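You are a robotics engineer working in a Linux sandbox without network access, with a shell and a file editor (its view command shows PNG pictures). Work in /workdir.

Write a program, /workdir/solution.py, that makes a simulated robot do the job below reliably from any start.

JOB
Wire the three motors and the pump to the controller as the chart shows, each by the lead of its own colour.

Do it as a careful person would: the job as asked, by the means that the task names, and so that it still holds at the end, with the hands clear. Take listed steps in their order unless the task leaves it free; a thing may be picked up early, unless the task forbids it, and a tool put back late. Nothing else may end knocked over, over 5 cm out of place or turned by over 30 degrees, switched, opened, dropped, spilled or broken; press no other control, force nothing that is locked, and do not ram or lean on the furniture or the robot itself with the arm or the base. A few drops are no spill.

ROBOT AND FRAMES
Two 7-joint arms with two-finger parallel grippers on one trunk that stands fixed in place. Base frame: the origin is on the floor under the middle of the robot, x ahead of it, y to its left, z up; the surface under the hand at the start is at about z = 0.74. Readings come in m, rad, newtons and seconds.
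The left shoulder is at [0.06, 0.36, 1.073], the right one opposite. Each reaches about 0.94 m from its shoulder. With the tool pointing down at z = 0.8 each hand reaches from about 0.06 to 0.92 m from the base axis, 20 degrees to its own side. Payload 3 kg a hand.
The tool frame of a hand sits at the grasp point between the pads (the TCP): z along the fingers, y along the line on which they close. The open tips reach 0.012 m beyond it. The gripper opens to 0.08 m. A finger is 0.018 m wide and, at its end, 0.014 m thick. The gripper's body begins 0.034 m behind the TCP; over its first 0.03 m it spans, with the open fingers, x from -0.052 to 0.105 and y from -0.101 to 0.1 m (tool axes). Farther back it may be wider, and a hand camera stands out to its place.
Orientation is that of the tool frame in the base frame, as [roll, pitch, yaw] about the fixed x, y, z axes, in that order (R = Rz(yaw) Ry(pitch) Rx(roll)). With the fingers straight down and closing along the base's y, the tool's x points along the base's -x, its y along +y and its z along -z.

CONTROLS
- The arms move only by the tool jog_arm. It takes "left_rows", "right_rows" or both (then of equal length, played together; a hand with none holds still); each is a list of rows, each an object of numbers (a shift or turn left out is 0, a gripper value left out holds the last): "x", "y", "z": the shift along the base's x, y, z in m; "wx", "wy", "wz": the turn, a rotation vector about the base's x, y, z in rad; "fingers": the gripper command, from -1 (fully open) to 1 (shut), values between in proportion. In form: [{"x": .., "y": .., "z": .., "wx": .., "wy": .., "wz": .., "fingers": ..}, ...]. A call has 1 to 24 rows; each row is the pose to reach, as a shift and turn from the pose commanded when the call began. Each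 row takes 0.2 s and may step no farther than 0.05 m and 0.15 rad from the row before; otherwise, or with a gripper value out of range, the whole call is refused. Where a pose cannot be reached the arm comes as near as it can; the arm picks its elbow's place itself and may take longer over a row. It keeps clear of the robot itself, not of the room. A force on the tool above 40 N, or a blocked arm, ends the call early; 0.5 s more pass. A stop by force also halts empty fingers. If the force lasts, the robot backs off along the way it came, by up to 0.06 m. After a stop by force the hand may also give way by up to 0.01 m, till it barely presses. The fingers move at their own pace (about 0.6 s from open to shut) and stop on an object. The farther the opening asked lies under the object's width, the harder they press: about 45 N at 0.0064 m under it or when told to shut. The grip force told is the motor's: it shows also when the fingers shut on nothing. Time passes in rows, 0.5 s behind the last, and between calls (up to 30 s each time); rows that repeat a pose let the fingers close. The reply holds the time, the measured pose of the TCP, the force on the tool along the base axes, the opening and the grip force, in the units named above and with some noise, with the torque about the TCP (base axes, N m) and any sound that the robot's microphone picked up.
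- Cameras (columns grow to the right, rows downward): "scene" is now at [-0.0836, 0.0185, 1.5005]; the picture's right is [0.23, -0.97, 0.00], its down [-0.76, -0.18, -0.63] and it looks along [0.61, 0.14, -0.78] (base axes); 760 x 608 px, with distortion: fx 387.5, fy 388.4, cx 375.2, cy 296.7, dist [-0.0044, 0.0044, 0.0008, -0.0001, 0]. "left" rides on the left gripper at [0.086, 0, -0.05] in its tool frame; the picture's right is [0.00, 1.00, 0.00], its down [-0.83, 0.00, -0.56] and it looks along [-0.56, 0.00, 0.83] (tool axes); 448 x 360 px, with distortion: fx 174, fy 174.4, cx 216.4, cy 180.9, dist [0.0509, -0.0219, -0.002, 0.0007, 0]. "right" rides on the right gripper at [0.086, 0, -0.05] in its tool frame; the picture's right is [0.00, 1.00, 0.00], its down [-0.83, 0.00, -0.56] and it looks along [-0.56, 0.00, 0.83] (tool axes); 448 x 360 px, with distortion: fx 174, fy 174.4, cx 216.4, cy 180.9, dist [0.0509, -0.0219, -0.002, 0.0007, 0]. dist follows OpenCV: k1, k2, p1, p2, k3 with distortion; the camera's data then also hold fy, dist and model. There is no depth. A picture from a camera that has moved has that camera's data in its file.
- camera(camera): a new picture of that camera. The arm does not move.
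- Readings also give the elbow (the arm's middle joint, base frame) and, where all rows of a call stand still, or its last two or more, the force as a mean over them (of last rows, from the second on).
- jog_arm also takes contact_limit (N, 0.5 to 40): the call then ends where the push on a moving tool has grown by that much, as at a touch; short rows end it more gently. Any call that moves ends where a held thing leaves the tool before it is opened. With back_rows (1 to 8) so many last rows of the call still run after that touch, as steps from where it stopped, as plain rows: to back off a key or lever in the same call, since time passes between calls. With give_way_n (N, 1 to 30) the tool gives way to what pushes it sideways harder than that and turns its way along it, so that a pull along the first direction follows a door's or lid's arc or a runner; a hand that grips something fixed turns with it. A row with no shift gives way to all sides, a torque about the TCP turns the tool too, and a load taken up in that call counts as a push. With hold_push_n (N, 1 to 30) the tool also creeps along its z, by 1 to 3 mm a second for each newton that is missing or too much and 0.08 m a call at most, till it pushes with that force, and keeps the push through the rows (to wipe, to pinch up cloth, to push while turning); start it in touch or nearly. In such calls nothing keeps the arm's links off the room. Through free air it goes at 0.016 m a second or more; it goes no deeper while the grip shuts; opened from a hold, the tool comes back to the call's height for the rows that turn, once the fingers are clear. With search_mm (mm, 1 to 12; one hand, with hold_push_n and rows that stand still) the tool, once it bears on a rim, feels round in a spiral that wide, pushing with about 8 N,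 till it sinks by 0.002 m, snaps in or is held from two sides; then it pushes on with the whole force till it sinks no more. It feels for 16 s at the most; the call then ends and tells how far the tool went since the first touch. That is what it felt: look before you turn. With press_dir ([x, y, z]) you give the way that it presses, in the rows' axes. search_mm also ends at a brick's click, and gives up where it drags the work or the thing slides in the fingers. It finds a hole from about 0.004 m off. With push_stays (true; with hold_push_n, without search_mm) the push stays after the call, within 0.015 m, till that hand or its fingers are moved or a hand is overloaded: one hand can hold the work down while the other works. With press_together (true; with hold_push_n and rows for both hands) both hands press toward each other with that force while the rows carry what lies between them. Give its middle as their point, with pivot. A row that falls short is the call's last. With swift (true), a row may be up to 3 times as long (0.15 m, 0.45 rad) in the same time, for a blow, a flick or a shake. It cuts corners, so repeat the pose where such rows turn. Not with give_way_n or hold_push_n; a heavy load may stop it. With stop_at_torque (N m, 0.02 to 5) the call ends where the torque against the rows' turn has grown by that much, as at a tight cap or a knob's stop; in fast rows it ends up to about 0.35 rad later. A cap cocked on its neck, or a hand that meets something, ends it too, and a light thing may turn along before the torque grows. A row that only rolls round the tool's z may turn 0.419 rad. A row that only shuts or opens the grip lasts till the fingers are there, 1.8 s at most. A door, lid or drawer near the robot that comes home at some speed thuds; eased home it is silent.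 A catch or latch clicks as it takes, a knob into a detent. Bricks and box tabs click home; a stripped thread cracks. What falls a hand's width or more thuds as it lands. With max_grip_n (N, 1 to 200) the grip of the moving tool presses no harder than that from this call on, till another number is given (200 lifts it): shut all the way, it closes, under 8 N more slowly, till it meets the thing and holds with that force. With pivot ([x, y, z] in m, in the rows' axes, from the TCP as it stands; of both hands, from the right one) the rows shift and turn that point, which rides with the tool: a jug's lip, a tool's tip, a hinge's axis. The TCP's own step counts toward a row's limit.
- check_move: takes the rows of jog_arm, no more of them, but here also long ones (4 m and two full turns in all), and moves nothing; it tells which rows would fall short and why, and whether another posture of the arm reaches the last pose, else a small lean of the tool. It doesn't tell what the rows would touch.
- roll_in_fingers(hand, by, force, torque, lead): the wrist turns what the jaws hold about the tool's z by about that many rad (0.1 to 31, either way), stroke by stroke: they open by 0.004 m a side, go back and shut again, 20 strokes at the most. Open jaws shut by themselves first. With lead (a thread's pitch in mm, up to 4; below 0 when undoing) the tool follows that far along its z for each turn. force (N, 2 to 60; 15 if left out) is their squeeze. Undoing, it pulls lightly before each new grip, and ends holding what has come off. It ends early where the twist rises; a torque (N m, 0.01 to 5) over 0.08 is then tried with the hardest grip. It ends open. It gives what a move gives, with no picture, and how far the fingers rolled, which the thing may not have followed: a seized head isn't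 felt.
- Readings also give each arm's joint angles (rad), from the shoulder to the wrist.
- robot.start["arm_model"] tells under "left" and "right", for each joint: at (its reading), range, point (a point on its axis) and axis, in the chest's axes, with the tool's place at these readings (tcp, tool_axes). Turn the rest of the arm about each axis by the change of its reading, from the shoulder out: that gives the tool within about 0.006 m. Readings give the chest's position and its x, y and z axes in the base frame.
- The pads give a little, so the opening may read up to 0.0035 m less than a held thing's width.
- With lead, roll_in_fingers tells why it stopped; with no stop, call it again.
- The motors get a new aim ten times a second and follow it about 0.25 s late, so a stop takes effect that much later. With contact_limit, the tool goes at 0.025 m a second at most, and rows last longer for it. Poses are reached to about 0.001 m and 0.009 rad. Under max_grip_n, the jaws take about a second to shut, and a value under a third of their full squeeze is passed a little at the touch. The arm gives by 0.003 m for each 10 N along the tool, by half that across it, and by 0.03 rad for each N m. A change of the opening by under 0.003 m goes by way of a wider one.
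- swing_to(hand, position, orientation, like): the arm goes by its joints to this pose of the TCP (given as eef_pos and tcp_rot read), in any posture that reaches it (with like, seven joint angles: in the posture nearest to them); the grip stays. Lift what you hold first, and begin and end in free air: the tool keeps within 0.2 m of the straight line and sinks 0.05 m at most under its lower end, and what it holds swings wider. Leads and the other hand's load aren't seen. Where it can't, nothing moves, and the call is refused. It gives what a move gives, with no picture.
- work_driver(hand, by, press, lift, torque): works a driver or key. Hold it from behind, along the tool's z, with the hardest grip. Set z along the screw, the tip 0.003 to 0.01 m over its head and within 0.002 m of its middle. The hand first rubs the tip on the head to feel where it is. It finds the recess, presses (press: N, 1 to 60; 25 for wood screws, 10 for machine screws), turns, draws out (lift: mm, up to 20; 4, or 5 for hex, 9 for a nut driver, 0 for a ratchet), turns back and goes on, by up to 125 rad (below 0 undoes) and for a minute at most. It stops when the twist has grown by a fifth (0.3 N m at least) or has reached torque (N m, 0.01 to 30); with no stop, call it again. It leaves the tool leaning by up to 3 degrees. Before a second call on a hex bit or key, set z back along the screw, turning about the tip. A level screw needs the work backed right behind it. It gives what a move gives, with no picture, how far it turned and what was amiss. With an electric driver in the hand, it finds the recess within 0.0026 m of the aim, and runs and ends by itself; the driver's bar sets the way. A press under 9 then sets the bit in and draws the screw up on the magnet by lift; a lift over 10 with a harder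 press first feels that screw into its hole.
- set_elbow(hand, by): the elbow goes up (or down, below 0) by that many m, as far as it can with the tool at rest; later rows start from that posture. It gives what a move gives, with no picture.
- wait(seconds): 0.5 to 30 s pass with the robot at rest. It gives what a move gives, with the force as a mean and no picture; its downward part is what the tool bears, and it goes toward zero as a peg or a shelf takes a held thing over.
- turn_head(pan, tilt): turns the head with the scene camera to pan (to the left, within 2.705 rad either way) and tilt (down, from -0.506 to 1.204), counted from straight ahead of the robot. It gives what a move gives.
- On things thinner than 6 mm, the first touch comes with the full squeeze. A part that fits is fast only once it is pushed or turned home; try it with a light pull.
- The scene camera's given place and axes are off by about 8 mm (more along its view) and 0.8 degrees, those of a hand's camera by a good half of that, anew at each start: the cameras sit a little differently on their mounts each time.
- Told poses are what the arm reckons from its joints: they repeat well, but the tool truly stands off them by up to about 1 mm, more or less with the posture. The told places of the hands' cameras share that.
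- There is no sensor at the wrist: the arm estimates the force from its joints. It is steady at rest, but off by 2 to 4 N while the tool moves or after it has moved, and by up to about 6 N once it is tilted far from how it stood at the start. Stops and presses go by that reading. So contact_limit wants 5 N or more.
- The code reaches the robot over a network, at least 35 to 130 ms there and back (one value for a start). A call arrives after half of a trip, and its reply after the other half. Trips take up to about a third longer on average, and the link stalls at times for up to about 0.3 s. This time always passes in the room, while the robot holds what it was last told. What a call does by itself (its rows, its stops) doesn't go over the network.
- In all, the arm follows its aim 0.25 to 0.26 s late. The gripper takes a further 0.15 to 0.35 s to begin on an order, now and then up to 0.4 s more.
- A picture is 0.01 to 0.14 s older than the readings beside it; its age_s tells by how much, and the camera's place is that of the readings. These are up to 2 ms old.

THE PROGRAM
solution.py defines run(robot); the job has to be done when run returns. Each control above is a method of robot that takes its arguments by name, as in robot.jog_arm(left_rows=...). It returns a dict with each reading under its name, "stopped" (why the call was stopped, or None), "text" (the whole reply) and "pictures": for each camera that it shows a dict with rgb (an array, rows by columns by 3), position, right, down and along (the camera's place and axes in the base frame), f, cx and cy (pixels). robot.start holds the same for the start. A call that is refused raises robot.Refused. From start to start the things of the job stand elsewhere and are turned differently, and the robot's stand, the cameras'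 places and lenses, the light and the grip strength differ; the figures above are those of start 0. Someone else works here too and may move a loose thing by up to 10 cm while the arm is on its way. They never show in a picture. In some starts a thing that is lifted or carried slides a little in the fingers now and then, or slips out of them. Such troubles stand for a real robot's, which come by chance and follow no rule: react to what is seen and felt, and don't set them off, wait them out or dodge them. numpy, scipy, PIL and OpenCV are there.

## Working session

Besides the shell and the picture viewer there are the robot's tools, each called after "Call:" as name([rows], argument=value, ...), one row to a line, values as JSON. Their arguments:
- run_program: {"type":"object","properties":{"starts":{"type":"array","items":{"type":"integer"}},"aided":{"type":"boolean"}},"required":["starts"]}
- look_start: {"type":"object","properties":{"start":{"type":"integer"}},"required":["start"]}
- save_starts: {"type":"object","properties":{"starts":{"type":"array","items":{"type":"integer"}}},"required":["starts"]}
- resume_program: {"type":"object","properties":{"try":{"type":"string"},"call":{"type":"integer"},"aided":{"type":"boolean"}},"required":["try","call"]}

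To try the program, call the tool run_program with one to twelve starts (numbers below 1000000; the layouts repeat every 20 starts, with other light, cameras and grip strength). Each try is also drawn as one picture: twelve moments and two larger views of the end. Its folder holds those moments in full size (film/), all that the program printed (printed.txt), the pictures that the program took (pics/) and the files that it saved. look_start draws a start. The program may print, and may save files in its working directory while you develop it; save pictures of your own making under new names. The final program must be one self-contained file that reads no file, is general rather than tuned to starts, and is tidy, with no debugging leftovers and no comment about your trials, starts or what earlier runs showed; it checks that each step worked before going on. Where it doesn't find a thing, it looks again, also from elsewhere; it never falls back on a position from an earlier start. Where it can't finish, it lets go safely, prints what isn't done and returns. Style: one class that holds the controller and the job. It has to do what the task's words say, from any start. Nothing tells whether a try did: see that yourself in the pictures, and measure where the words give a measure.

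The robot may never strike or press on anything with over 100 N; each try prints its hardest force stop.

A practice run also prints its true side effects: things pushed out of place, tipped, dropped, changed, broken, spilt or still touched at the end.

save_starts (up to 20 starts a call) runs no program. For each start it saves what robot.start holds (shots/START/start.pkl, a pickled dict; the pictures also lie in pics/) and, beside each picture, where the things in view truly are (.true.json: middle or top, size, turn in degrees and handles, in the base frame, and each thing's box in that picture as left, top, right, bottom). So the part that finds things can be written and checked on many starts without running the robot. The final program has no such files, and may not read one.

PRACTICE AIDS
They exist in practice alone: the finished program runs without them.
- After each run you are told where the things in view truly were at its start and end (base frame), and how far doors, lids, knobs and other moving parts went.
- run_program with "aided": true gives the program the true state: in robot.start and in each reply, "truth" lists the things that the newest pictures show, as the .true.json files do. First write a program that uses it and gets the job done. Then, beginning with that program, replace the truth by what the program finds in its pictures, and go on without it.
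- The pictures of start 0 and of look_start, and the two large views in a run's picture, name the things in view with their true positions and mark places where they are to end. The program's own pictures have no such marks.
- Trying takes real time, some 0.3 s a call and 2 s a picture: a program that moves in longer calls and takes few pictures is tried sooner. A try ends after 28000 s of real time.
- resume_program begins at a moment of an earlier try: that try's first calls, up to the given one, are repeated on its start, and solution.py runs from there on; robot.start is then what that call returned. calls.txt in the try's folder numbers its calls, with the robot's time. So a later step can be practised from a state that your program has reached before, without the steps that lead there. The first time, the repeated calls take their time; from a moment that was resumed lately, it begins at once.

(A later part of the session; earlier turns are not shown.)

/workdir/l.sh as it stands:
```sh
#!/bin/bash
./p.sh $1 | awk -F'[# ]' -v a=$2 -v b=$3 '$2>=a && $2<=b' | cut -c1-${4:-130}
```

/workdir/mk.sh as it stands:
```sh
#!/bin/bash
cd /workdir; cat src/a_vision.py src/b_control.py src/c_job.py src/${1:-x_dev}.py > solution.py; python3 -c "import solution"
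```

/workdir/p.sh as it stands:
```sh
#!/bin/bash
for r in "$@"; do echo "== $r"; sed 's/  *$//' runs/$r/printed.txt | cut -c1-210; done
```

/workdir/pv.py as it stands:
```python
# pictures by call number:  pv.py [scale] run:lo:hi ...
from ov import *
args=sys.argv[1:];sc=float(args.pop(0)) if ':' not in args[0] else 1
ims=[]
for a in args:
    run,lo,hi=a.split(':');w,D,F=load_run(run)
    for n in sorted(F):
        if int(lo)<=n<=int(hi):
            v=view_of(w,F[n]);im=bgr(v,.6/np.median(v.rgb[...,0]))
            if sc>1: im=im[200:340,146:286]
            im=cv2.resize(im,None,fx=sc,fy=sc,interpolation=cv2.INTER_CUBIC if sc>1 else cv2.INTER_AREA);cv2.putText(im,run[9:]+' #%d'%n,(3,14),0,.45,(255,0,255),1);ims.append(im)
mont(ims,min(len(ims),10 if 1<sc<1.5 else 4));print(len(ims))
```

Call:
resume_program(try="027_start115", call=322)

```text
start 115: the program ran to its end; ended at 697 s after 83 calls; force stops 0; side effects: none; picture: runs/062_start115/film.png
truly, at the start (base frame, m): red lead middle [0.5, 0.264, 0.743]; red plug middle [0.472, 0.129, 0.747], turned -173.0 degrees; red plug middle [0.519, 0.118, 0.747], turned 178.0 degrees; blue lead middle [0.566, -0.084, 0.742]; blue plug middle [0.596, 0.057, 0.747], turned -15.0 degrees; blue plug middle [0.635, 0.038, 0.747], turned -18.0 degrees; yellow lead middle [0.466, 0.324, 0.744]; yellow plug middle [0.537, 0.205, 0.749], turned -139.0 degrees; yellow plug middle [0.574, 0.223, 0.747], turned -144.0 degrees; green lead middle [0.501, -0.153, 0.743]; green plug middle [0.491, -0.01, 0.747], turned 1.0 degrees; green plug middle [0.513, -0.013, 0.747], turned 2.0 degrees
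truly, at the end (base frame, m): red lead middle [0.574, 0.279, 0.755]; red plug middle [0.568, 0.38, 0.747], turned 17.0 degrees; red plug middle [0.667, 0.399, 0.786], turned -86.0 degrees; blue lead middle [0.566, -0.084, 0.742]; blue plug middle [0.596, 0.057, 0.747], turned -15.0 degrees; blue plug middle [0.635, 0.038, 0.747], turned -18.0 degrees; yellow lead middle [0.539, 0.223, 0.753]; yellow plug middle [0.668, 0.164, 0.785], turned 90.0 degrees; yellow plug middle [0.524, 0.292, 0.752], turned -90.0 degrees; green lead middle [0.546, -0.043, 0.758]; green plug middle [0.668, 0.092, 0.785], turned -90.0 degrees; green plug middle [0.668, -0.18, 0.785], turned -91.0 degrees
#45 I g1.40 y0.03 b0.00 g1.24 r0.00 y1.18 b0.00 r1.32 latched 8
#51 S b(46,-71)68 b(84,-52)66 r(117,254)118 y(178,71)-10 
#59  grasp y R t0 ti0.05 fl5 c3.1 (174,65) 21.7
#61   UNSOUND f0.60[-6.5 -1.0 7.4 -16] (174,65,72)
#61  lay (166,125)
#69 S b(44,-72)68 b(82,-53)72 r(113,259)116 y(170,123)-2 
#76  grasp y R t180 s-0.17 ti-0.45 c3.3 (182,124) 21.6
#78   UNSOUND f0.89[5.6 1.6 10.0 -24] (182,124,72)
#78  lay (170,184)
#83 end
```

```bash
cd /workdir && ./mk.sh x_dev && cat q.sh
```

```text
#!/bin/bash
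# short report: only the unusual lines of each run of a batch
for d in runs/$1_start*; do f=$d/printed.txt; echo "== ${d#runs/} steps $(grep -c ' S ' $f) layouts $(grep -c layout $f) lays $(grep -c ' lay ' $f) $(grep ' end' $f)"; grep -E "FAILED|PULL|NOLIFT|13\.[0-9]$|UNSOUND|AIM|UNPLUG|MISSING|~|Not done|Error|rror" $f | sed 's/  *$//' | cut -c1-150 | head -${2:-12}; done
```

Call:
run_program(starts=[200,207,208,210,211,214,215,219,220,228,235,239])

```text
start 200: the program ran to its end; ended at 655 s after 373 calls; force stops 0; side effects: none; picture: runs/063_start200/film.png
truly, at the start (base frame, m): red lead middle [0.493, 0.387, 0.743]; red plug middle [0.436, 0.263, 0.747], turned 170.0 degrees; red plug middle [0.464, 0.244, 0.748], turned 154.0 degrees; blue lead middle [0.591, -0.154, 0.742]; blue plug middle [0.543, -0.019, 0.747], turned 11.0 degrees; blue plug middle [0.587, -0.011, 0.747], turned 11.0 degrees; yellow lead middle [0.548, 0.271, 0.743]; yellow plug middle [0.61, 0.141, 0.747], turned -148.0 degrees; yellow plug middle [0.645, 0.168, 0.747], turned -145.0 degrees; green lead middle [0.41, 0.005, 0.741]; green plug middle [0.465, 0.137, 0.747], turned -32.0 degrees; green plug middle [0.503, 0.114, 0.747], turned -32.0 degrees
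truly, at the end (base frame, m): red lead middle [0.6, 0.253, 0.762]; red plug middle [0.668, 0.128, 0.786], turned -90.0 degrees; red plug middle [0.668, 0.4, 0.785], turned -89.0 degrees; blue lead middle [0.54, 0.174, 0.758]; blue plug middle [0.668, 0.29, 0.785], turned -89.0 degrees; blue plug middle [0.668, 0.056, 0.785], turned -90.0 degrees; yellow lead middle [0.54, 0.049, 0.756]; yellow plug middle [0.668, -0.07, 0.785], turned -90.0 degrees; yellow plug middle [0.668, 0.164, 0.785], turned -89.0 degrees; green lead middle [0.546, -0.041, 0.759]; green plug middle [0.668, 0.093, 0.785], turned -91.0 degrees; green plug middle [0.668, -0.18, 0.785], turned -91.0 degrees

start 207: the program ran to its end; ended at 604 s after 336 calls; force stops 0; side effects: none; picture: runs/063_start207/film.png
truly, at the start (base frame, m): red lead middle [0.563, 0.371, 0.744]; red plug middle [0.482, 0.251, 0.747], turned 155.0 degrees; red plug middle [0.522, 0.236, 0.748], turned 150.0 degrees; blue lead middle [0.533, -0.137, 0.742]; blue plug middle [0.564, 0.006, 0.747], turned -34.0 degrees; blue plug middle [0.601, -0.018, 0.747], turned -34.0 degrees; yellow lead middle [0.529, 0.237, 0.742]; yellow plug middle [0.547, 0.095, 0.747], turned -164.0 degrees; yellow plug middle [0.589, 0.107, 0.747], turned -164.0 degrees; green lead middle [0.443, -0.223, 0.742]; green plug middle [0.468, -0.082, 0.747], turned -19.0 degrees; green plug middle [0.509, -0.096, 0.747], turned -19.0 degrees
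truly, at the end (base frame, m): red lead middle [0.548, 0.21, 0.757]; red plug middle [0.667, 0.077, 0.784], turned -87.0 degrees; red plug middle [0.668, 0.35, 0.785], turned -90.0 degrees; blue lead middle [0.543, 0.108, 0.757]; blue plug middle [0.668, 0.24, 0.785], turned -90.0 degrees; blue plug middle [0.667, 0.006, 0.785], turned -91.0 degrees; yellow lead middle [0.54, -0.007, 0.759]; yellow plug middle [0.668, -0.12, 0.785], turned -90.0 degrees; yellow plug middle [0.668, 0.114, 0.786], turned -90.0 degrees; green lead middle [0.546, -0.094, 0.76]; green plug middle [0.668, 0.042, 0.786], turned -90.0 degrees; green plug middle [0.668, -0.23, 0.785], turned -91.0 degrees

start 208: the program ran to its end; ended at 669 s after 382 calls; force stops 0; side effects: none; picture: runs/063_start208/film.png
truly, at the start (base frame, m): red lead middle [0.493, 0.288, 0.743]; red plug middle [0.406, 0.175, 0.747], turned 151.0 degrees; red plug middle [0.445, 0.153, 0.747], turned 151.0 degrees; blue lead middle [0.528, -0.069, 0.742]; blue plug middle [0.557, 0.071, 0.747], turned -20.0 degrees; blue plug middle [0.598, 0.055, 0.747], turned -21.0 degrees; yellow lead middle [0.562, 0.362, 0.743]; yellow plug middle [0.557, 0.22, 0.747], turned -177.0 degrees; yellow plug middle [0.6, 0.223, 0.747], turned -173.0 degrees; green lead middle [0.436, -0.159, 0.742]; green plug middle [0.432, -0.016, 0.747], turned -7.0 degrees; green plug middle [0.476, -0.021, 0.747], turned -7.0 degrees
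truly, at the end (base frame, m): red lead middle [0.569, 0.265, 0.76]; red plug middle [0.617, 0.128, 0.786], turned 90.0 degrees; red plug middle [0.618, 0.4, 0.786], turned -89.0 degrees; blue lead middle [0.491, 0.176, 0.758]; blue plug middle [0.618, 0.29, 0.785], turned -90.0 degrees; blue plug middle [0.618, 0.056, 0.785], turned -90.0 degrees; yellow lead middle [0.491, 0.053, 0.757]; yellow plug middle [0.618, -0.07, 0.785], turned -90.0 degrees; yellow plug middle [0.617, 0.164, 0.785], turned -89.0 degrees; green lead middle [0.499, -0.046, 0.757]; green plug middle [0.617, 0.093, 0.784], turned -91.0 degrees; green plug middle [0.618, -0.18, 0.785], turned -91.0 degrees

start 210: the program ran to its end; ended at 777 s after 422 calls; force stops 0; side effects: none; picture: runs/063_start210/film.png
truly, at the start (base frame, m): red lead middle [0.64, 0.197, 0.743]; red plug middle [0.555, 0.077, 0.747], turned 151.0 degrees; red plug middle [0.597, 0.065, 0.747], turned 155.0 degrees; blue lead middle [0.741, -0.228, 0.742]; blue plug middle [0.684, -0.107, 0.747], turned 32.0 degrees; blue plug middle [0.721, -0.083, 0.747], turned 32.0 degrees; yellow lead middle [0.698, 0.137, 0.743]; yellow plug middle [0.662, 0.0, 0.747], turned 173.0 degrees; yellow plug middle [0.705, -0.007, 0.747], turned 173.0 degrees; green lead middle [0.601, -0.214, 0.742]; green plug middle [0.581, -0.073, 0.747], turned -1.0 degrees; green plug middle [0.625, -0.073, 0.747], turned -1.0 degrees
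truly, at the end (base frame, m): red lead middle [0.648, 0.161, 0.765]; red plug middle [0.768, 0.3, 0.785], turned 91.0 degrees; red plug middle [0.768, 0.028, 0.785], turned 90.0 degrees; blue lead middle [0.643, 0.087, 0.758]; blue plug middle [0.768, 0.19, 0.785], turned -90.0 degrees; blue plug middle [0.768, -0.044, 0.786], turned -90.0 degrees; yellow lead middle [0.642, -0.055, 0.757]; yellow plug middle [0.768, -0.17, 0.785], turned -90.0 degrees; yellow plug middle [0.768, 0.064, 0.785], turned -89.0 degrees; green lead middle [0.646, -0.142, 0.759]; green plug middle [0.768, -0.008, 0.785], turned -90.0 degrees; green plug middle [0.768, -0.28, 0.785], turned -91.0 degrees

start 211: the program ran to its end; ended at 1260 s after 701 calls; force stops 0; side effects: none; picture: runs/063_start211/film.png
truly, at the start (base frame, m): red lead middle [0.368, 0.267, 0.742]; red plug middle [0.36, 0.124, 0.747], turned -174.0 degrees; red plug middle [0.404, 0.129, 0.747], turned -174.0 degrees; blue lead middle [0.419, -0.137, 0.742]; blue plug middle [0.457, 0.001, 0.747], turned -24.0 degrees; blue plug middle [0.497, -0.017, 0.747], turned -24.0 degrees; yellow lead middle [0.432, 0.352, 0.742]; yellow plug middle [0.474, 0.215, 0.747], turned -154.0 degrees; yellow plug middle [0.513, 0.234, 0.747], turned -154.0 degrees; green lead middle [0.471, -0.07, 0.747]; green plug middle [0.451, 0.069, 0.747], turned -4.0 degrees; green plug middle [0.495, 0.065, 0.747], turned -4.0 degrees
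truly, at the end (base frame, m): red lead middle [0.447, 0.264, 0.758]; red plug middle [0.568, 0.128, 0.785], turned -91.0 degrees; red plug middle [0.568, 0.4, 0.785], turned -90.0 degrees; blue lead middle [0.441, 0.171, 0.758]; blue plug middle [0.568, 0.29, 0.785], turned -89.0 degrees; blue plug middle [0.568, 0.056, 0.784], turned -90.0 degrees; yellow lead middle [0.439, 0.045, 0.757]; yellow plug middle [0.568, -0.07, 0.785], turned -90.0 degrees; yellow plug middle [0.567, 0.164, 0.783], turned -90.0 degrees; green lead middle [0.447, -0.049, 0.755]; green plug middle [0.567, 0.091, 0.784], turned -87.0 degrees; green plug middle [0.568, -0.18, 0.785], turned -91.0 degrees

start 214: the program ran to its end; ended at 561 s after 322 calls; force stops 0; side effects: none; picture: runs/063_start214/film.png
truly, at the start (base frame, m): red lead middle [0.543, 0.232, 0.742]; red plug middle [0.532, 0.09, 0.747], turned -175.0 degrees; red plug middle [0.576, 0.093, 0.747], turned -175.0 degrees; blue lead middle [0.656, -0.308, 0.742]; blue plug middle [0.645, -0.165, 0.747], turned -4.0 degrees; blue plug middle [0.689, -0.168, 0.747], turned -4.0 degrees; yellow lead middle [0.618, 0.136, 0.742]; yellow plug middle [0.563, 0.002, 0.747], turned 173.0 degrees; yellow plug middle [0.607, -0.003, 0.747], turned 173.0 degrees; green lead middle [0.515, -0.334, 0.742]; green plug middle [0.514, -0.191, 0.747], turned -9.0 degrees; green plug middle [0.558, -0.197, 0.747], turned -9.0 degrees
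truly, at the end (base frame, m): red lead middle [0.596, 0.114, 0.76]; red plug middle [0.718, -0.022, 0.785], turned -90.0 degrees; red plug middle [0.718, 0.25, 0.785], turned -89.0 degrees; blue lead middle [0.591, 0.022, 0.758]; blue plug middle [0.718, 0.14, 0.785], turned -90.0 degrees; blue plug middle [0.718, -0.094, 0.786], turned -90.0 degrees; yellow lead middle [0.591, -0.094, 0.757]; yellow plug middle [0.718, -0.22, 0.785], turned -91.0 degrees; yellow plug middle [0.718, 0.014, 0.785], turned -90.0 degrees; green lead middle [0.596, -0.193, 0.758]; green plug middle [0.718, -0.058, 0.786], turned -89.0 degrees; green plug middle [0.718, -0.33, 0.785], turned -91.0 degrees

start 215: the program ran to its end; ended at 762 s after 431 calls; force stops 0; side effects: none; picture: runs/063_start215/film.png
truly, at the start (base frame, m): red lead middle [0.5, 0.264, 0.743]; red plug middle [0.472, 0.129, 0.747], turned -173.0 degrees; red plug middle [0.519, 0.118, 0.747], turned 178.0 degrees; blue lead middle [0.566, -0.084, 0.742]; blue plug middle [0.596, 0.057, 0.747], turned -15.0 degrees; blue plug middle [0.635, 0.038, 0.747], turned -18.0 degrees; yellow lead middle [0.466, 0.324, 0.744]; yellow plug middle [0.537, 0.205, 0.749], turned -139.0 degrees; yellow plug middle [0.574, 0.223, 0.747], turned -144.0 degrees; green lead middle [0.501, -0.153, 0.743]; green plug middle [0.491, -0.01, 0.747], turned 1.0 degrees; green plug middle [0.513, -0.013, 0.747], turned 2.0 degrees
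truly, at the end (base frame, m): red lead middle [0.547, 0.265, 0.759]; red plug middle [0.668, 0.128, 0.785], turned -90.0 degrees; red plug middle [0.668, 0.4, 0.785], turned -90.0 degrees; blue lead middle [0.565, 0.142, 0.764]; blue plug middle [0.668, 0.056, 0.785], turned -90.0 degrees; blue plug middle [0.668, 0.29, 0.785], turned -90.0 degrees; yellow lead middle [0.542, 0.042, 0.755]; yellow plug middle [0.668, -0.07, 0.785], turned -90.0 degrees; yellow plug middle [0.668, 0.164, 0.785], turned -91.0 degrees; green lead middle [0.548, -0.036, 0.757]; green plug middle [0.666, 0.094, 0.784], turned -95.0 degrees; green plug middle [0.668, -0.18, 0.785], turned -90.0 degrees

start 219: the program ran to its end; ended at 637 s after 353 calls; force stops 0; side effects: none; picture: runs/063_start219/film.png
truly, at the start (base frame, m): red lead middle [0.522, 0.223, 0.742]; red plug middle [0.454, 0.097, 0.747], turned 160.0 degrees; red plug middle [0.496, 0.082, 0.747], turned 160.0 degrees; blue lead middle [0.624, -0.187, 0.742]; blue plug middle [0.57, -0.061, 0.747], turned 27.0 degrees; blue plug middle [0.609, -0.041, 0.747], turned 27.0 degrees; yellow lead middle [0.661, 0.158, 0.769]; yellow plug middle [0.586, 0.044, 0.747], turned 160.0 degrees; yellow plug middle [0.628, 0.029, 0.747], turned 160.0 degrees; green lead middle [0.415, -0.124, 0.742]; green plug middle [0.439, 0.017, 0.747], turned -19.0 degrees; green plug middle [0.481, 0.003, 0.747], turned -19.0 degrees
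truly, at the end (base frame, m): red lead middle [0.546, 0.161, 0.761]; red plug middle [0.668, 0.028, 0.785], turned -90.0 degrees; red plug middle [0.668, 0.3, 0.786], turned -89.0 degrees; blue lead middle [0.544, 0.087, 0.757]; blue plug middle [0.668, 0.19, 0.785], turned -90.0 degrees; blue plug middle [0.668, -0.044, 0.785], turned -90.0 degrees; yellow lead middle [0.548, -0.051, 0.756]; yellow plug middle [0.668, -0.17, 0.785], turned -90.0 degrees; yellow plug middle [0.668, 0.064, 0.785], turned 90.0 degrees; green lead middle [0.546, -0.144, 0.762]; green plug middle [0.668, -0.008, 0.785], turned -90.0 degrees; green plug middle [0.668, -0.28, 0.785], turned -90.0 degrees

start 220: the program ran to its end; ended at 626 s after 349 calls; force stops 0; side effects: none; picture: runs/063_start220/film.png
truly, at the start (base frame, m): red lead middle [0.493, 0.387, 0.743]; red plug middle [0.436, 0.263, 0.747], turned 170.0 degrees; red plug middle [0.464, 0.244, 0.748], turned 154.0 degrees; blue lead middle [0.591, -0.154, 0.742]; blue plug middle [0.543, -0.019, 0.747], turned 11.0 degrees; blue plug middle [0.587, -0.011, 0.747], turned 11.0 degrees; yellow lead middle [0.548, 0.271, 0.743]; yellow plug middle [0.61, 0.141, 0.747], turned -148.0 degrees; yellow plug middle [0.645, 0.168, 0.747], turned -145.0 degrees; green lead middle [0.41, 0.005, 0.741]; green plug middle [0.465, 0.137, 0.747], turned -32.0 degrees; green plug middle [0.503, 0.114, 0.747], turned -32.0 degrees
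truly, at the end (base frame, m): red lead middle [0.598, 0.253, 0.76]; red plug middle [0.668, 0.128, 0.785], turned -90.0 degrees; red plug middle [0.668, 0.4, 0.785], turned -89.0 degrees; blue lead middle [0.54, 0.174, 0.759]; blue plug middle [0.668, 0.29, 0.785], turned -90.0 degrees; blue plug middle [0.668, 0.056, 0.785], turned -90.0 degrees; yellow lead middle [0.541, 0.047, 0.755]; yellow plug middle [0.668, -0.07, 0.785], turned -90.0 degrees; yellow plug middle [0.668, 0.164, 0.785], turned -90.0 degrees; green lead middle [0.546, -0.043, 0.759]; green plug middle [0.668, 0.092, 0.785], turned -89.0 degrees; green plug middle [0.668, -0.18, 0.785], turned -91.0 degrees

start 228: the program ran to its end; ended at 691 s after 375 calls; force stops 0; side effects: none; picture: runs/063_start228/film.png
truly, at the start (base frame, m): red lead middle [0.493, 0.288, 0.743]; red plug middle [0.406, 0.175, 0.747], turned 151.0 degrees; red plug middle [0.445, 0.153, 0.747], turned 151.0 degrees; blue lead middle [0.528, -0.069, 0.742]; blue plug middle [0.557, 0.071, 0.747], turned -20.0 degrees; blue plug middle [0.598, 0.055, 0.747], turned -21.0 degrees; yellow lead middle [0.562, 0.362, 0.743]; yellow plug middle [0.557, 0.22, 0.747], turned -177.0 degrees; yellow plug middle [0.6, 0.223, 0.747], turned -173.0 degrees; green lead middle [0.436, -0.159, 0.742]; green plug middle [0.432, -0.016, 0.747], turned -7.0 degrees; green plug middle [0.476, -0.021, 0.747], turned -7.0 degrees
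truly, at the end (base frame, m): red lead middle [0.569, 0.269, 0.758]; red plug middle [0.618, 0.128, 0.785], turned 90.0 degrees; red plug middle [0.618, 0.4, 0.785], turned -90.0 degrees; blue lead middle [0.491, 0.175, 0.758]; blue plug middle [0.618, 0.29, 0.785], turned -90.0 degrees; blue plug middle [0.618, 0.056, 0.786], turned -90.0 degrees; yellow lead middle [0.491, 0.053, 0.756]; yellow plug middle [0.618, -0.07, 0.785], turned -90.0 degrees; yellow plug middle [0.617, 0.164, 0.785], turned -89.0 degrees; green lead middle [0.499, -0.046, 0.758]; green plug middle [0.617, 0.093, 0.785], turned -93.0 degrees; green plug middle [0.618, -0.18, 0.785], turned -91.0 degrees

start 235: the program ran to its end; ended at 970 s after 525 calls; force stops 0; side effects: none; picture: runs/063_start235/film.png
truly, at the start (base frame, m): red lead middle [0.5, 0.264, 0.743]; red plug middle [0.472, 0.129, 0.747], turned -173.0 degrees; red plug middle [0.519, 0.118, 0.747], turned 178.0 degrees; blue lead middle [0.566, -0.084, 0.742]; blue plug middle [0.596, 0.057, 0.747], turned -15.0 degrees; blue plug middle [0.635, 0.038, 0.747], turned -18.0 degrees; yellow lead middle [0.466, 0.324, 0.744]; yellow plug middle [0.537, 0.205, 0.749], turned -139.0 degrees; yellow plug middle [0.574, 0.223, 0.747], turned -144.0 degrees; green lead middle [0.501, -0.153, 0.743]; green plug middle [0.491, -0.01, 0.747], turned 1.0 degrees; green plug middle [0.513, -0.013, 0.747], turned 2.0 degrees
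truly, at the end (base frame, m): red lead middle [0.547, 0.268, 0.757]; red plug middle [0.668, 0.128, 0.785], turned -91.0 degrees; red plug middle [0.668, 0.4, 0.785], turned -90.0 degrees; blue lead middle [0.554, 0.137, 0.763]; blue plug middle [0.668, 0.29, 0.785], turned -89.0 degrees; blue plug middle [0.668, 0.055, 0.785], turned -89.0 degrees; yellow lead middle [0.545, 0.067, 0.757]; yellow plug middle [0.666, -0.071, 0.786], turned -88.0 degrees; yellow plug middle [0.668, 0.164, 0.785], turned -90.0 degrees; green lead middle [0.547, -0.044, 0.757]; green plug middle [0.668, 0.092, 0.784], turned -90.0 degrees; green plug middle [0.668, -0.18, 0.785], turned -91.0 degrees

start 239: the program ran to its end; ended at 646 s after 360 calls; force stops 0; side effects: none; picture: runs/063_start239/film.png
truly, at the start (base frame, m): red lead middle [0.522, 0.223, 0.742]; red plug middle [0.454, 0.097, 0.747], turned 160.0 degrees; red plug middle [0.496, 0.082, 0.747], turned 160.0 degrees; blue lead middle [0.624, -0.187, 0.742]; blue plug middle [0.57, -0.061, 0.747], turned 27.0 degrees; blue plug middle [0.609, -0.041, 0.747], turned 27.0 degrees; yellow lead middle [0.661, 0.158, 0.769]; yellow plug middle [0.586, 0.044, 0.747], turned 160.0 degrees; yellow plug middle [0.628, 0.029, 0.747], turned 160.0 degrees; green lead middle [0.415, -0.124, 0.742]; green plug middle [0.439, 0.017, 0.747], turned -19.0 degrees; green plug middle [0.481, 0.003, 0.747], turned -19.0 degrees
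truly, at the end (base frame, m): red lead middle [0.546, 0.162, 0.761]; red plug middle [0.668, 0.028, 0.786], turned -91.0 degrees; red plug middle [0.668, 0.3, 0.785], turned -89.0 degrees; blue lead middle [0.544, 0.087, 0.757]; blue plug middle [0.668, 0.19, 0.785], turned -90.0 degrees; blue plug middle [0.668, -0.044, 0.785], turned -90.0 degrees; yellow lead middle [0.549, -0.051, 0.757]; yellow plug middle [0.668, -0.17, 0.785], turned -90.0 degrees; yellow plug middle [0.668, 0.064, 0.785], turned 91.0 degrees; green lead middle [0.545, -0.145, 0.762]; green plug middle [0.668, -0.008, 0.785], turned -90.0 degrees; green plug middle [0.668, -0.28, 0.785], turned -90.0 degrees
```

```bash
cd /workdir && cp -r src src_063; sed -i 's/FAILED|PULL/FAILED|TURN|PULL/' q.sh; ./q.sh 063 30 | grep -v SWING; for n in 211 215 235; do grep ' I ' runs/063_start$n/printed.txt | tail -1;  tail -4 runs/063_start$n/printed.txt | cut -c1-120; done
```

```text
== 063_start200 steps 11 layouts 2 lays 3 #373 end
#256  grasp r L t0 ti0.18 c0.0 (262,124) 13.2
#260   UNSOUND f0.57[14.6 -0.5 -6.9 10] (262,124,70)
== 063_start207 steps 9 layouts 3 lays 0 #178    ~ None ['SHORT row 3 (row 3: joint 1, 7 at its end (1 is at the shoulder); short by 0.006 m and 0.122 rad)'] (188,-91,221)
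#179    ~ None ['SHORT row 1 (row 1: joint 1, 7 at its end (1 is at the shoulder); short by 0.018 m and 0.07 rad)'] (188,-92,219)
#336 end
#178    ~ None ['SHORT row 3 (row 3: joint 1, 7 at its end (1 is at the shoulder); short by 0.006 m and 0.122 rad)'] (188,-91,221)
#179    ~ None ['SHORT row 1 (row 1: joint 1, 7 at its end (1 is at the shoulder); short by 0.018 m and 0.07 rad)'] (188,-92,219)
#239    ~ touch  (132,42,19)
#241  grasp y R t180 ti-0.30 op28 c1.3 (133,42) FAILED -1.0
#332    ~ it sank and bears again, or is held from two sides; the comm  (15,-180,54)
== 063_start208 steps 13 layouts 2 lays 4 #382 end
#286    ~ touch  (99,-31,26)
#289  grasp b L t0 s-0.30 ti0.30 op24 c4.4 (100,-31) FAILED -1.0
== 063_start210 steps 13 layouts 3 lays 4 #422 end
#122    ~ touch  (115,-6,24)
#124  grasp y R t0 s0.30 ti0.30 op24 c3.6 (115,-6) FAILED -1.0
#158    ~ None ['heard: thud'] (190,-27,557)
#192   UNSOUND f0.63[-1.8 0.2 2.5 -4] (208,8,72)
#248  grasp r L t180 ti-0.30 c0.8 (263,51) 13.5
#271  grasp r L t0 ti0.18 c0.0 (93,256) 13.5
#290  TURN 17.8 f0.68[-1.6 0.3 2.5 -16]
== 063_start211 steps 19 layouts 2 lays 6 #516    ~ None ['SHORT row 6 (row 6: joint 1, 2 at its end (1 is at the shoulder); short by 0.003 m and 0.0 rad)'] (25,-21,53)
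#517    ~ None ['SHORT row 4, 5, 9 (row 4: joint 1, 2 at its end (1 is at the shoulder); short by 0.0 m and 0.0 rad)'] (25,-23,48)
#526    ~ None ['SHORT row 4 (row 4: joint 1, 2 at its end (1 is at the shoulder); short by 0.003 m and 0.0 rad)'] (29,-20,54)
#527    ~ None ['SHORT row 3, 4, 5, 6, 7, 9 (row 3: joint 1, 2 at its end (1 is at the shoulder); short by 0.0 m and 0.0 rad)'] (25,-24,57)
#701 end
#147   push FAILED [-19.1 -2.8 7.5] f0.77[0.3 0.2 0.9 0] q -2.4 -1.2
#208  grasp b L t0 ti0.05 fl5 c5.4 e-50 (126,-115) FAILED 0.0
#224    ~ touch  (91,-78,28)
#228  grasp b L t90 ti-0.30 fl10 op38 c3.6 e-10 (101,-74) FAILED -1.0
#239    ~ touch  (130,-106,17)
#243  grasp b L t0 s-0.30 ti0.18 op24 c6.3 e-40 (103,-78) FAILED -1.0
#281  NOLIFT 3
#338    ~ touch  (19,-289,61)
#342  grasp b R t0 ti0.18 op23 c0.0 (18,-290) FAILED -1.0
#371 S b(150,-197)-76 y(105,105)-64 y(66,124)-64 MISSING
#410 S y(105,105)-64 y(66,124)-64 MISSING
#410  PULL green
#410  PULL False (150,-90)
#410  UNPLUG green
#415    ~ None ['heard: pop'] (32,-18,54)
#420    ~ None ['heard: pop'] (190,-58,557)
#452    ~ it sank and bears again, or is held from two sides; the comm  (16,19,52)
#460    ~ it sank and bears again, or is held from two sides; the comm  (19,290,54)
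#469    ~ it sank and bears again, or is held from two sides; the comm  (18,-290,55)
#479    ~ it sank and bears again, or is held from two sides; the comm  (17,-54,54)
#488    ~ it sank and bears again, or is held from two sides; the comm  (16,181,54)
#516    ~ None ['SHORT row 6 (row 6: joint 1, 2 at its end (1 is at the shoulder); short by 0.003 m and 0.0 rad)'] (25,-21,53)
#517    ~ None ['SHORT row 4, 5, 9 (row 4: joint 1, 2 at its end (1 is at the shoulder); short by 0.0 m and 0.0 rad)'] (25,-23,48)
#518   push FAILED [-20.8 -5.6 -6.4] f0.70[-0.4 0.2 0.7 -1] q -1.7 -1.8
#526    ~ None ['SHORT row 4 (row 4: joint 1, 2 at its end (1 is at the shoulder); short by 0.003 m and 0.0 rad)'] (29,-20,54)
#527    ~ None ['SHORT row 3, 4, 5, 6, 7, 9 (row 3: joint 1, 2 at its end (1 is at the shoulder); short by 0.0 m and 0.0 rad)'] (25,-24,57)
#528   push FAILED [-21.1 -6.9 2.3] f0.74[-0.0 0.2 0.5 -1] q -1.7 -1.8
#582    ~ it sank and bears again, or is held from two sides; the comm  (16,19,54)
#649   UNSOUND f0.77[-3.1 0.2 4.5 -0] (160,-0,72)
== 063_start214 steps 9 layouts 2 lays 1 #322 end
== 063_start215 steps 14 layouts 2 lays 3 #431 end
#181   UNSOUND f0.74[-4.3 0.1 3.8 0] (161,45,72)
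#219  AIM not seen r(168,10)-122
#225  PULL red
#228    ~ touch  (147,42,18)
#234  PULL True (99,42)
#320  NOLIFT 3
#346  PULL blue
#346  PULL False (110,-170)
#346  UNPLUG blue
#351    ~ None ['heard: pop'] (32,180,53)
== 063_start219 steps 10 layouts 2 lays 2 #353 end
#125  grasp y R t0 ti0.18 op28 c0.5 (138,100) 13.3
#145  TURN 17.4 f0.51[-1.9 0.0 1.5 2]
== 063_start220 steps 10 layouts 2 lays 2 #349 end
#241  grasp r L t0 ti0.18 c0.0 (266,128) 13.4
#262  TURN 17.3 f0.64[-1.9 0.4 1.7 -1]
== 063_start228 steps 11 layouts 2 lays 3 #375 end
#319   UNSOUND f0.81[1.3 -0.1 3.0 -3] (81,-20,80)
== 063_start235 steps 17 layouts 2 lays 3 #525 end
#221  AIM not seen r(173,9)-116
#232  PULL red
#234    ~ touch  (168,45,16)
#238  grasp r L t0 ti0.00 op24 c0.0 (169,45) FAILED -1.0
#238  PULL False (168,45)
#241  AIM not seen r(173,8)-122/1.15
#250  PULL red
#254    ~ touch  (143,55,16)
#258  grasp r L t0 s-0.35 ti0.00 op29 c0.7 (143,56) FAILED -1.0
#258  PULL False (143,55)
#261  AIM not seen r(170,8)-118/1.01
#272  PULL red
#274    ~ touch  (154,73,16)
#277  grasp r L t0 ti0.00 op24 c0.3 (154,73) FAILED 0.0
#277  PULL False (154,73)
#283  AIM not seen r(176,11)-98/1.03
#295  PULL red
#301    ~ touch  (96,105,36)
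#305  PULL True (96,105)
#344    ~ it sank and bears again, or is held from two sides; the comm  (17,55,54)
#448  NOLIFT 3
#463  PULL blue
#469    ~ touch  (214,-38,35)
#471  PULL True (214,-38)
== 063_start239 steps 10 layouts 2 lays 2 #360 end
#127  grasp y R t0 ti0.18 op24 c1.0 (140,102) 13.3
#145  TURN 17.3 f0.56[-2.9 0.2 0.8 1]
#355    ~ it sank and bears again, or is held from two sides; the comm  (17,-180,51)
#698 I g1.41 y1.16 b1.46 g1.42 r1.19 y1.13 b1.43 r1.18 latched 8
#678   push [1.1 0.3 -3.6] f0.52[1.0 0.3 -1.7 9] q -0.6 0.5
#698 I g1.41 y1.16 b1.46 g1.42 r1.19 y1.13 b1.43 r1.18 latched 8
#701 end
                                                                                                                        
#430 I g1.34 y1.11 b1.42 g1.34 r1.27 y1.14 b1.45 r1.25 latched 8
#413   push [0.3 -0.7 1.2] f0.72[-0.2 -0.1 0.9 -0] q 2.0 1.3
#430 I g1.34 y1.11 b1.42 g1.34 r1.27 y1.14 b1.45 r1.25 latched 8
#431 end
                                                                                                                        
#514 I g1.40 y1.14 b1.46 g0.45 r1.24 y1.14 b1.42 r1.19 latched 8
#514 I g1.40 y1.14 b1.46 g0.45 r1.24 y1.14 b1.42 r1.19 latched 8
#517  grasp b L t0 ti0.18 op23 c0.0 (18,-19) 17.0
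#525 end
                                                                                                                        
```

```bash
cd /workdir && ./l.sh 063_start215 55 700 150 | grep -v "SWING\| S " | head -12; ./l.sh 063_start235 120 215 150 | grep -v "SWING";  ./l.sh 063_start235 305 350 150 | grep -v "SWING"; python3 pv.py 063_start215:416:430 063_start235:495:514
```

```text
#58 stand [0.68 0.11 0.74] 0.15 L-R [-0.1 -0.4 -1.2]
#70  grasp g L t90 ti0.00 fl11 op38 c2.0 (167,-123) 23.0
#71  lay (163,-65)
#89  grasp g R t0 ti0.18 c0.0 (163,-71) 17.5
#102   push [-0.8 -0.5 -0.0] f0.79[-0.8 0.1 0.7 -0] q -2.1 -1.4
#116  grasp g R t0 ti0.18 c0.0 (191,-161) 17.5
#127   push [0.9 -0.8 -2.2] f0.64[1.2 -0.2 -0.5 6] q 0.0 -0.3
#144  grasp y R t0 ti0.05 fl5 op28 c2.4 (145,98) 17.6
#147  layout (150,-6)
#158   push [-0.0 0.1 0.4] f0.68[1.0 0.1 3.3 3] q -0.9 1.0
#177  grasp y L t0 ti0.05 fl5 op28 c2.5 (161,45) 20.9
#181   UNSOUND f0.74[-4.3 0.1 3.8 0] (161,45,72)
#120  grasp g R t0 ti0.18 c0.0 (191,-156) 17.4
#129   push [2.8 -0.4 -1.8] f0.57[2.3 -0.3 -1.2 3] q 0.1 -0.3
#139 S b(43,-71)66 b(83,-51)68 r(159,8)-90 r(205,20)-84 y(142,96)-50 y(105,114)-54
#147  grasp y R t0 ti0.05 fl5 op28 c2.4 (144,97) 17.4
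#149  layout (150,-6)
#164   push [-0.3 -1.5 0.1] f0.68[-1.5 -0.1 0.7 2] q -0.4 0.5
#175 S b(83,-53)74 b(43,-71)74 r(189,16)-130 r(162,8)-116/1.08 y(161,48)92
#198  grasp y L t0 ti0.05 fl5 c2.6 (168,43) 17.4
#206   push [2.0 -0.0 -0.1] f0.71[7.3 0.1 4.4 7] q -0.0 -0.1
#305  PULL True (96,105)
#315 S b(84,-53)74 b(45,-72)68 r(204,-9)-144 r(173,-4)-140/1.06
#323  grasp r L t90 ti0.55 fl10 op38 c5.2 e20 (172,-4) 22.9
#324  lay (149,-36)
#340 I g1.37 y1.13 . g1.50 . y1.10 . . latched 4
#343  grasp r R t0 ti0.18 op23 c0.0 (17,54) 17.0
#344    ~ it sank and bears again, or is held from two sides; the comm  (17,55,54)
8
```

View /workdir/v/z.png

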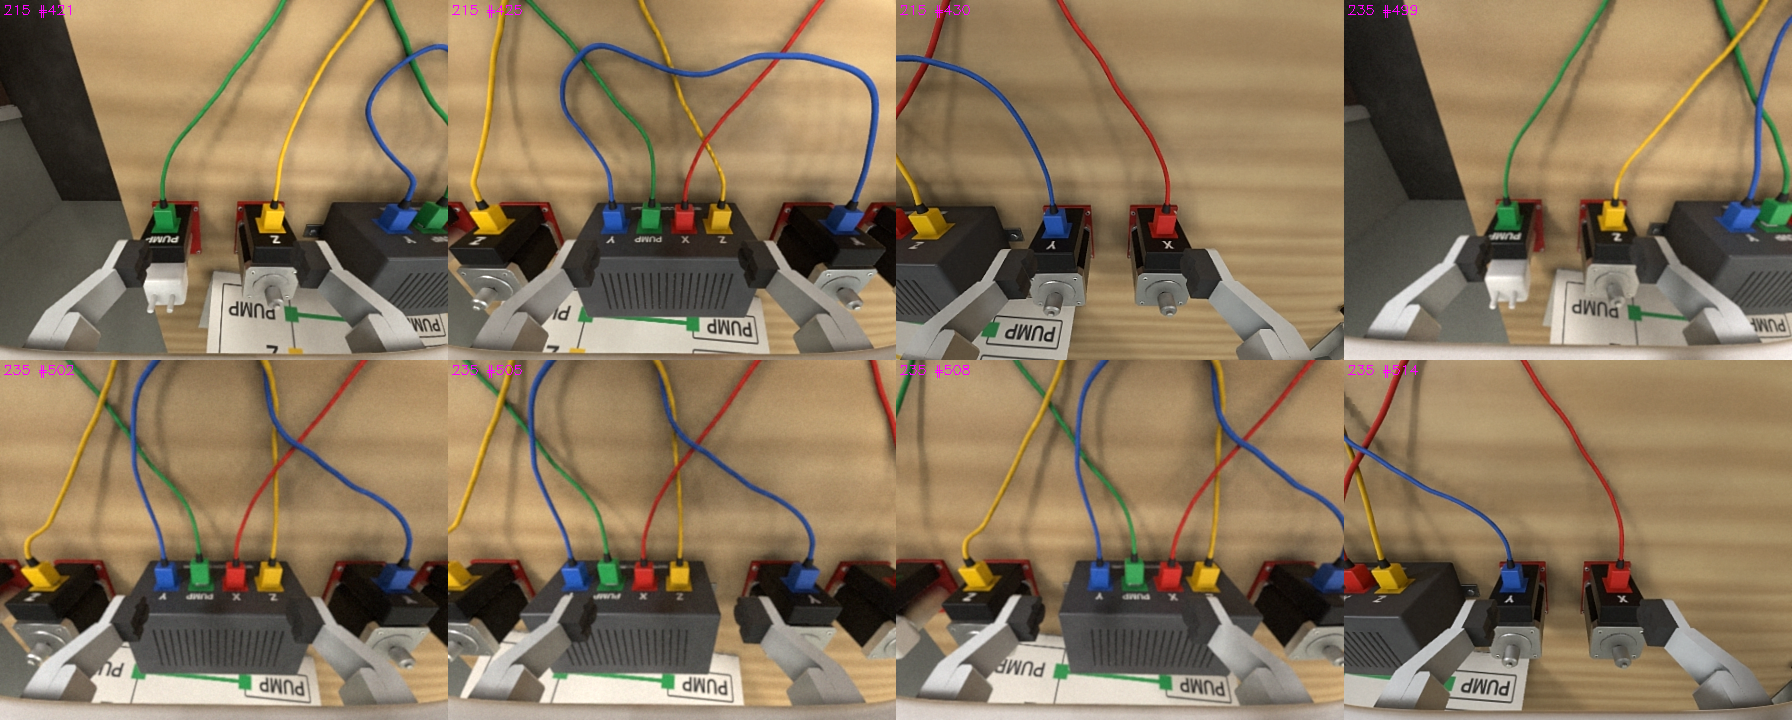

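```bash
cd /workdir && wc -l src/* && cat mk.sh && cat src/z_run.py && cat src/x_dev.py | head -80
```

```text
   474 src/a_vision.py
   385 src/b_control.py
   660 src/c_job.py
    93 src/x_cal.py
    88 src/x_dev.py
   103 src/x_ex2.py
   103 src/x_exp.py
     8 src/x_peek.py
   120 src/x_res.py
    28 src/x_survey.py
    19 src/x_wrist.py
     4 src/z_run.py
  2085 total
#!/bin/bash
cd /workdir; cat src/a_vision.py src/b_control.py src/c_job.py src/${1:-x_dev}.py > solution.py; python3 -c "import solution"


def run(robot):
    Wiring(robot).run()


import pickle,time
class Dev(Wiring):
    def log(s,*a): print('#%d'%s.n,*a)
    def __init__(s,robot):
        s.n=0;s.truth=None;s.quiet=False;s.marks=[];s.info='';s.q=np.zeros(2)
        class P:
            def __getattr__(_,k):
                f=getattr(robot,k)
                if not callable(f) or k=='Refused': return f
                def g(**kw):
                    try: r=f(**kw)
                    except robot.Refused as e: s.log('   ~ REFUSED',k,str(e)[:200]);raise
                    s.n+=1
                    if r.get('truth'): s.truth=r['truth']
                    hs=[l[:150] if l.startswith('heard') else 'SHORT '+l.split('can: ')[-1][:110] for l in r['text'].splitlines() if l.startswith('heard') or 'short' in l]
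                    st=str(r['stopped']).split('): ',1)[-1][:60]
                    if st.startswith('the force on the tool changed'): st='touch'
                    if k=='swing_to': s.log('   ~ SWING',np.round(s.reply[kw['hand']+'_joint angles'],1),np.round(r[kw['hand']+'_joint angles'],1))
                    if (r['stopped'] or hs) and not (s.quiet and st[:20] in 'touch|None|it sank and bears again' and hs in ([],['heard: snap'])): s.log('   ~',st,hs or '',s.rel(np.array(r[s.active+'_eef_pos']),3) if s.stand and s.active+'_eef_pos' in r else '')
                    return r
                return g
        super().__init__(P())
    def rel(s,p,n=2): return '('+','.join('%.0f'%x for x in (in_frame(s.stand,p[:3])*[-1e3,1e3,1e3])[:n])+')'
    def ps(s,p): return '%s%s%.0f'%(p.colour[0],s.rel(p.centre),np.degrees(p.yaw))+('/%.2f'%p.score if p.score<1.15 else '')
    def true(s,c,p):
        T=[t for t in s.truth or [] if t['name']==c+' plug']
        return min(T,key=lambda t:np.linalg.norm(t['centre']-p)) if T else None
    def survey_stand(s):
        ok=super().survey_stand()
        if ok: s.log('stand',s.stand.centre,np.degrees(yaw_of(s.stand.axes[:,0])).round(2),'L-R',(np.mean([k.places['left']-k.places['right'] for k in s.sockets[2:6]],0)*1e3).round(1))
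        return ok
    def survey_plugs(s):
        n=s.n;super().survey_plugs();s.marks.append(n);s.log('S',' '.join(map(s.ps,sorted(s.plugs,key=lambda p:p.colour))),'' if len(s.plugs)==len(s.open_sockets()) else 'MISSING')
    def inspect_sockets(s):
        super().inspect_sockets();s.log('I',' '.join(k.colour[0]+'%.2f'%k.cover if k.pushed else '.' for k in s.sockets),'latched',s.latched)

    def close_on(s,p,g,**kw):
        s.shut=-1;ok=super().close_on(p,g,**kw);k=g.grip
        s.log(' grasp %s %s t%.0f%s ti%.2f%s%s c%.1f%s'%(s.current[0],g.hand[0].upper(),np.degrees(k.turn),' s%.2f'%k.skew if k.skew else '',k.tilt,' fl%.0f'%(k.floor*1e3) if k.floor>.003 else '',' op%.0f'%(k.opening*1e3) if k.opening!=.034 else '',getattr(g,'cost',0),' e%.0f'%((g.entry-g.pose)[:3]@heading(g.pose[3])*1e3) if g.entry is not g.pose else ''),s.rel(g.pose),'%.1f'%(s.opening(g.hand)*1e3) if ok else 'FAILED %.1f'%s.shut);return ok
    def grip(s,hand,opening,**k):
        r=super().grip(hand,opening,**k)
        if opening==0: s.shut=s.opening(hand)*1e3
        return r
    def aim(s,plug,*a):
        g=super().aim(plug,*a)
        if not g: s.log(' AIM','no grasp' if plug.confirmed else 'not seen',s.ps(plug))
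        return g
    def lay_down(s,grasp,pose,*a):
        s.log(' lay',s.rel(pose));s.quiet=True;super().lay_down(grasp,pose,*a);s.quiet=False
    def lay_out(s,grasp,socket):
        s.log(' layout',s.rel(s.landing(s.mate(socket),.17)),'UNHOOK'*len(s.anchors(socket.colour)));return super().lay_out(grasp,socket)
    def turn_over(s,g,k):
        super().turn_over(g,k);s.log(' TURN','%.1f'%(s.opening(g.hand)*1e3),s.info)

    def begin_again(s,socket):
        s.log(' UNPLUG',socket.colour);return super().begin_again(socket)
    def pull_out(s,c,*a):
        s.log(' PULL',c);r=super().pull_out(c,*a);s.log(' PULL',r,s.rel(s.pose[s.active]));return r
    def may_lift(s,c):
        r=super().may_lift(c)
        if not r: s.log(' NOLIFT',s.lifts_left[c])
        return r
    def desc(s,p): return '[%.1f %.1f %.1f %.0f]'%(*in_frame(s.meant,p.centre)*1e3,np.degrees(pitch_between(s.meant,p)))
    def held_plug(s,g,guess):
        hand=g.hand;s.meant=guess;p=super().held_plug(g,guess);m=carried(s.meant,ORIGIN,s.tool(hand));t=s.true(p.colour,m.centre)
        s.info='f%.2f%s%s'%(p.fit,' SNAG' if p.snagged else '',s.desc(p))+(' T[%.1f %.1f %.1f %d]'%(*in_frame(m,np.array(t['centre']))*1e3,90-t.get('tilt',0)) if t else '');return p
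    def true_seat(s,g,socket):
        s.meant=carried(s.home(g.hand,socket),tool_frame(g.seat),ORIGIN);r=super().true_seat(g,socket)
        if r is None: s.log('  UNSOUND',s.info,s.rel(s.pose[g.hand],3))
        return r

    def push_home(s,hand,seat,*a):
        s.quiet=True;ok=super().push_home(hand,seat,*a);s.quiet=False;q=s.reply[hand+'_joint angles'];s.log('  push' if ok else '  push FAILED','[%.1f %.1f %.1f]'%tuple((s.tool(hand).centre-seat[:3])*1e3),s.info,'q %.1f %.1f'%(q[2],q[4]));return ok
    def push_on(s,hand,d):
        s.log('  REGRIP %.1f'%(d*1e3));super().push_on(hand,d)
    def run(s):
        try: super().run()
        finally:
```

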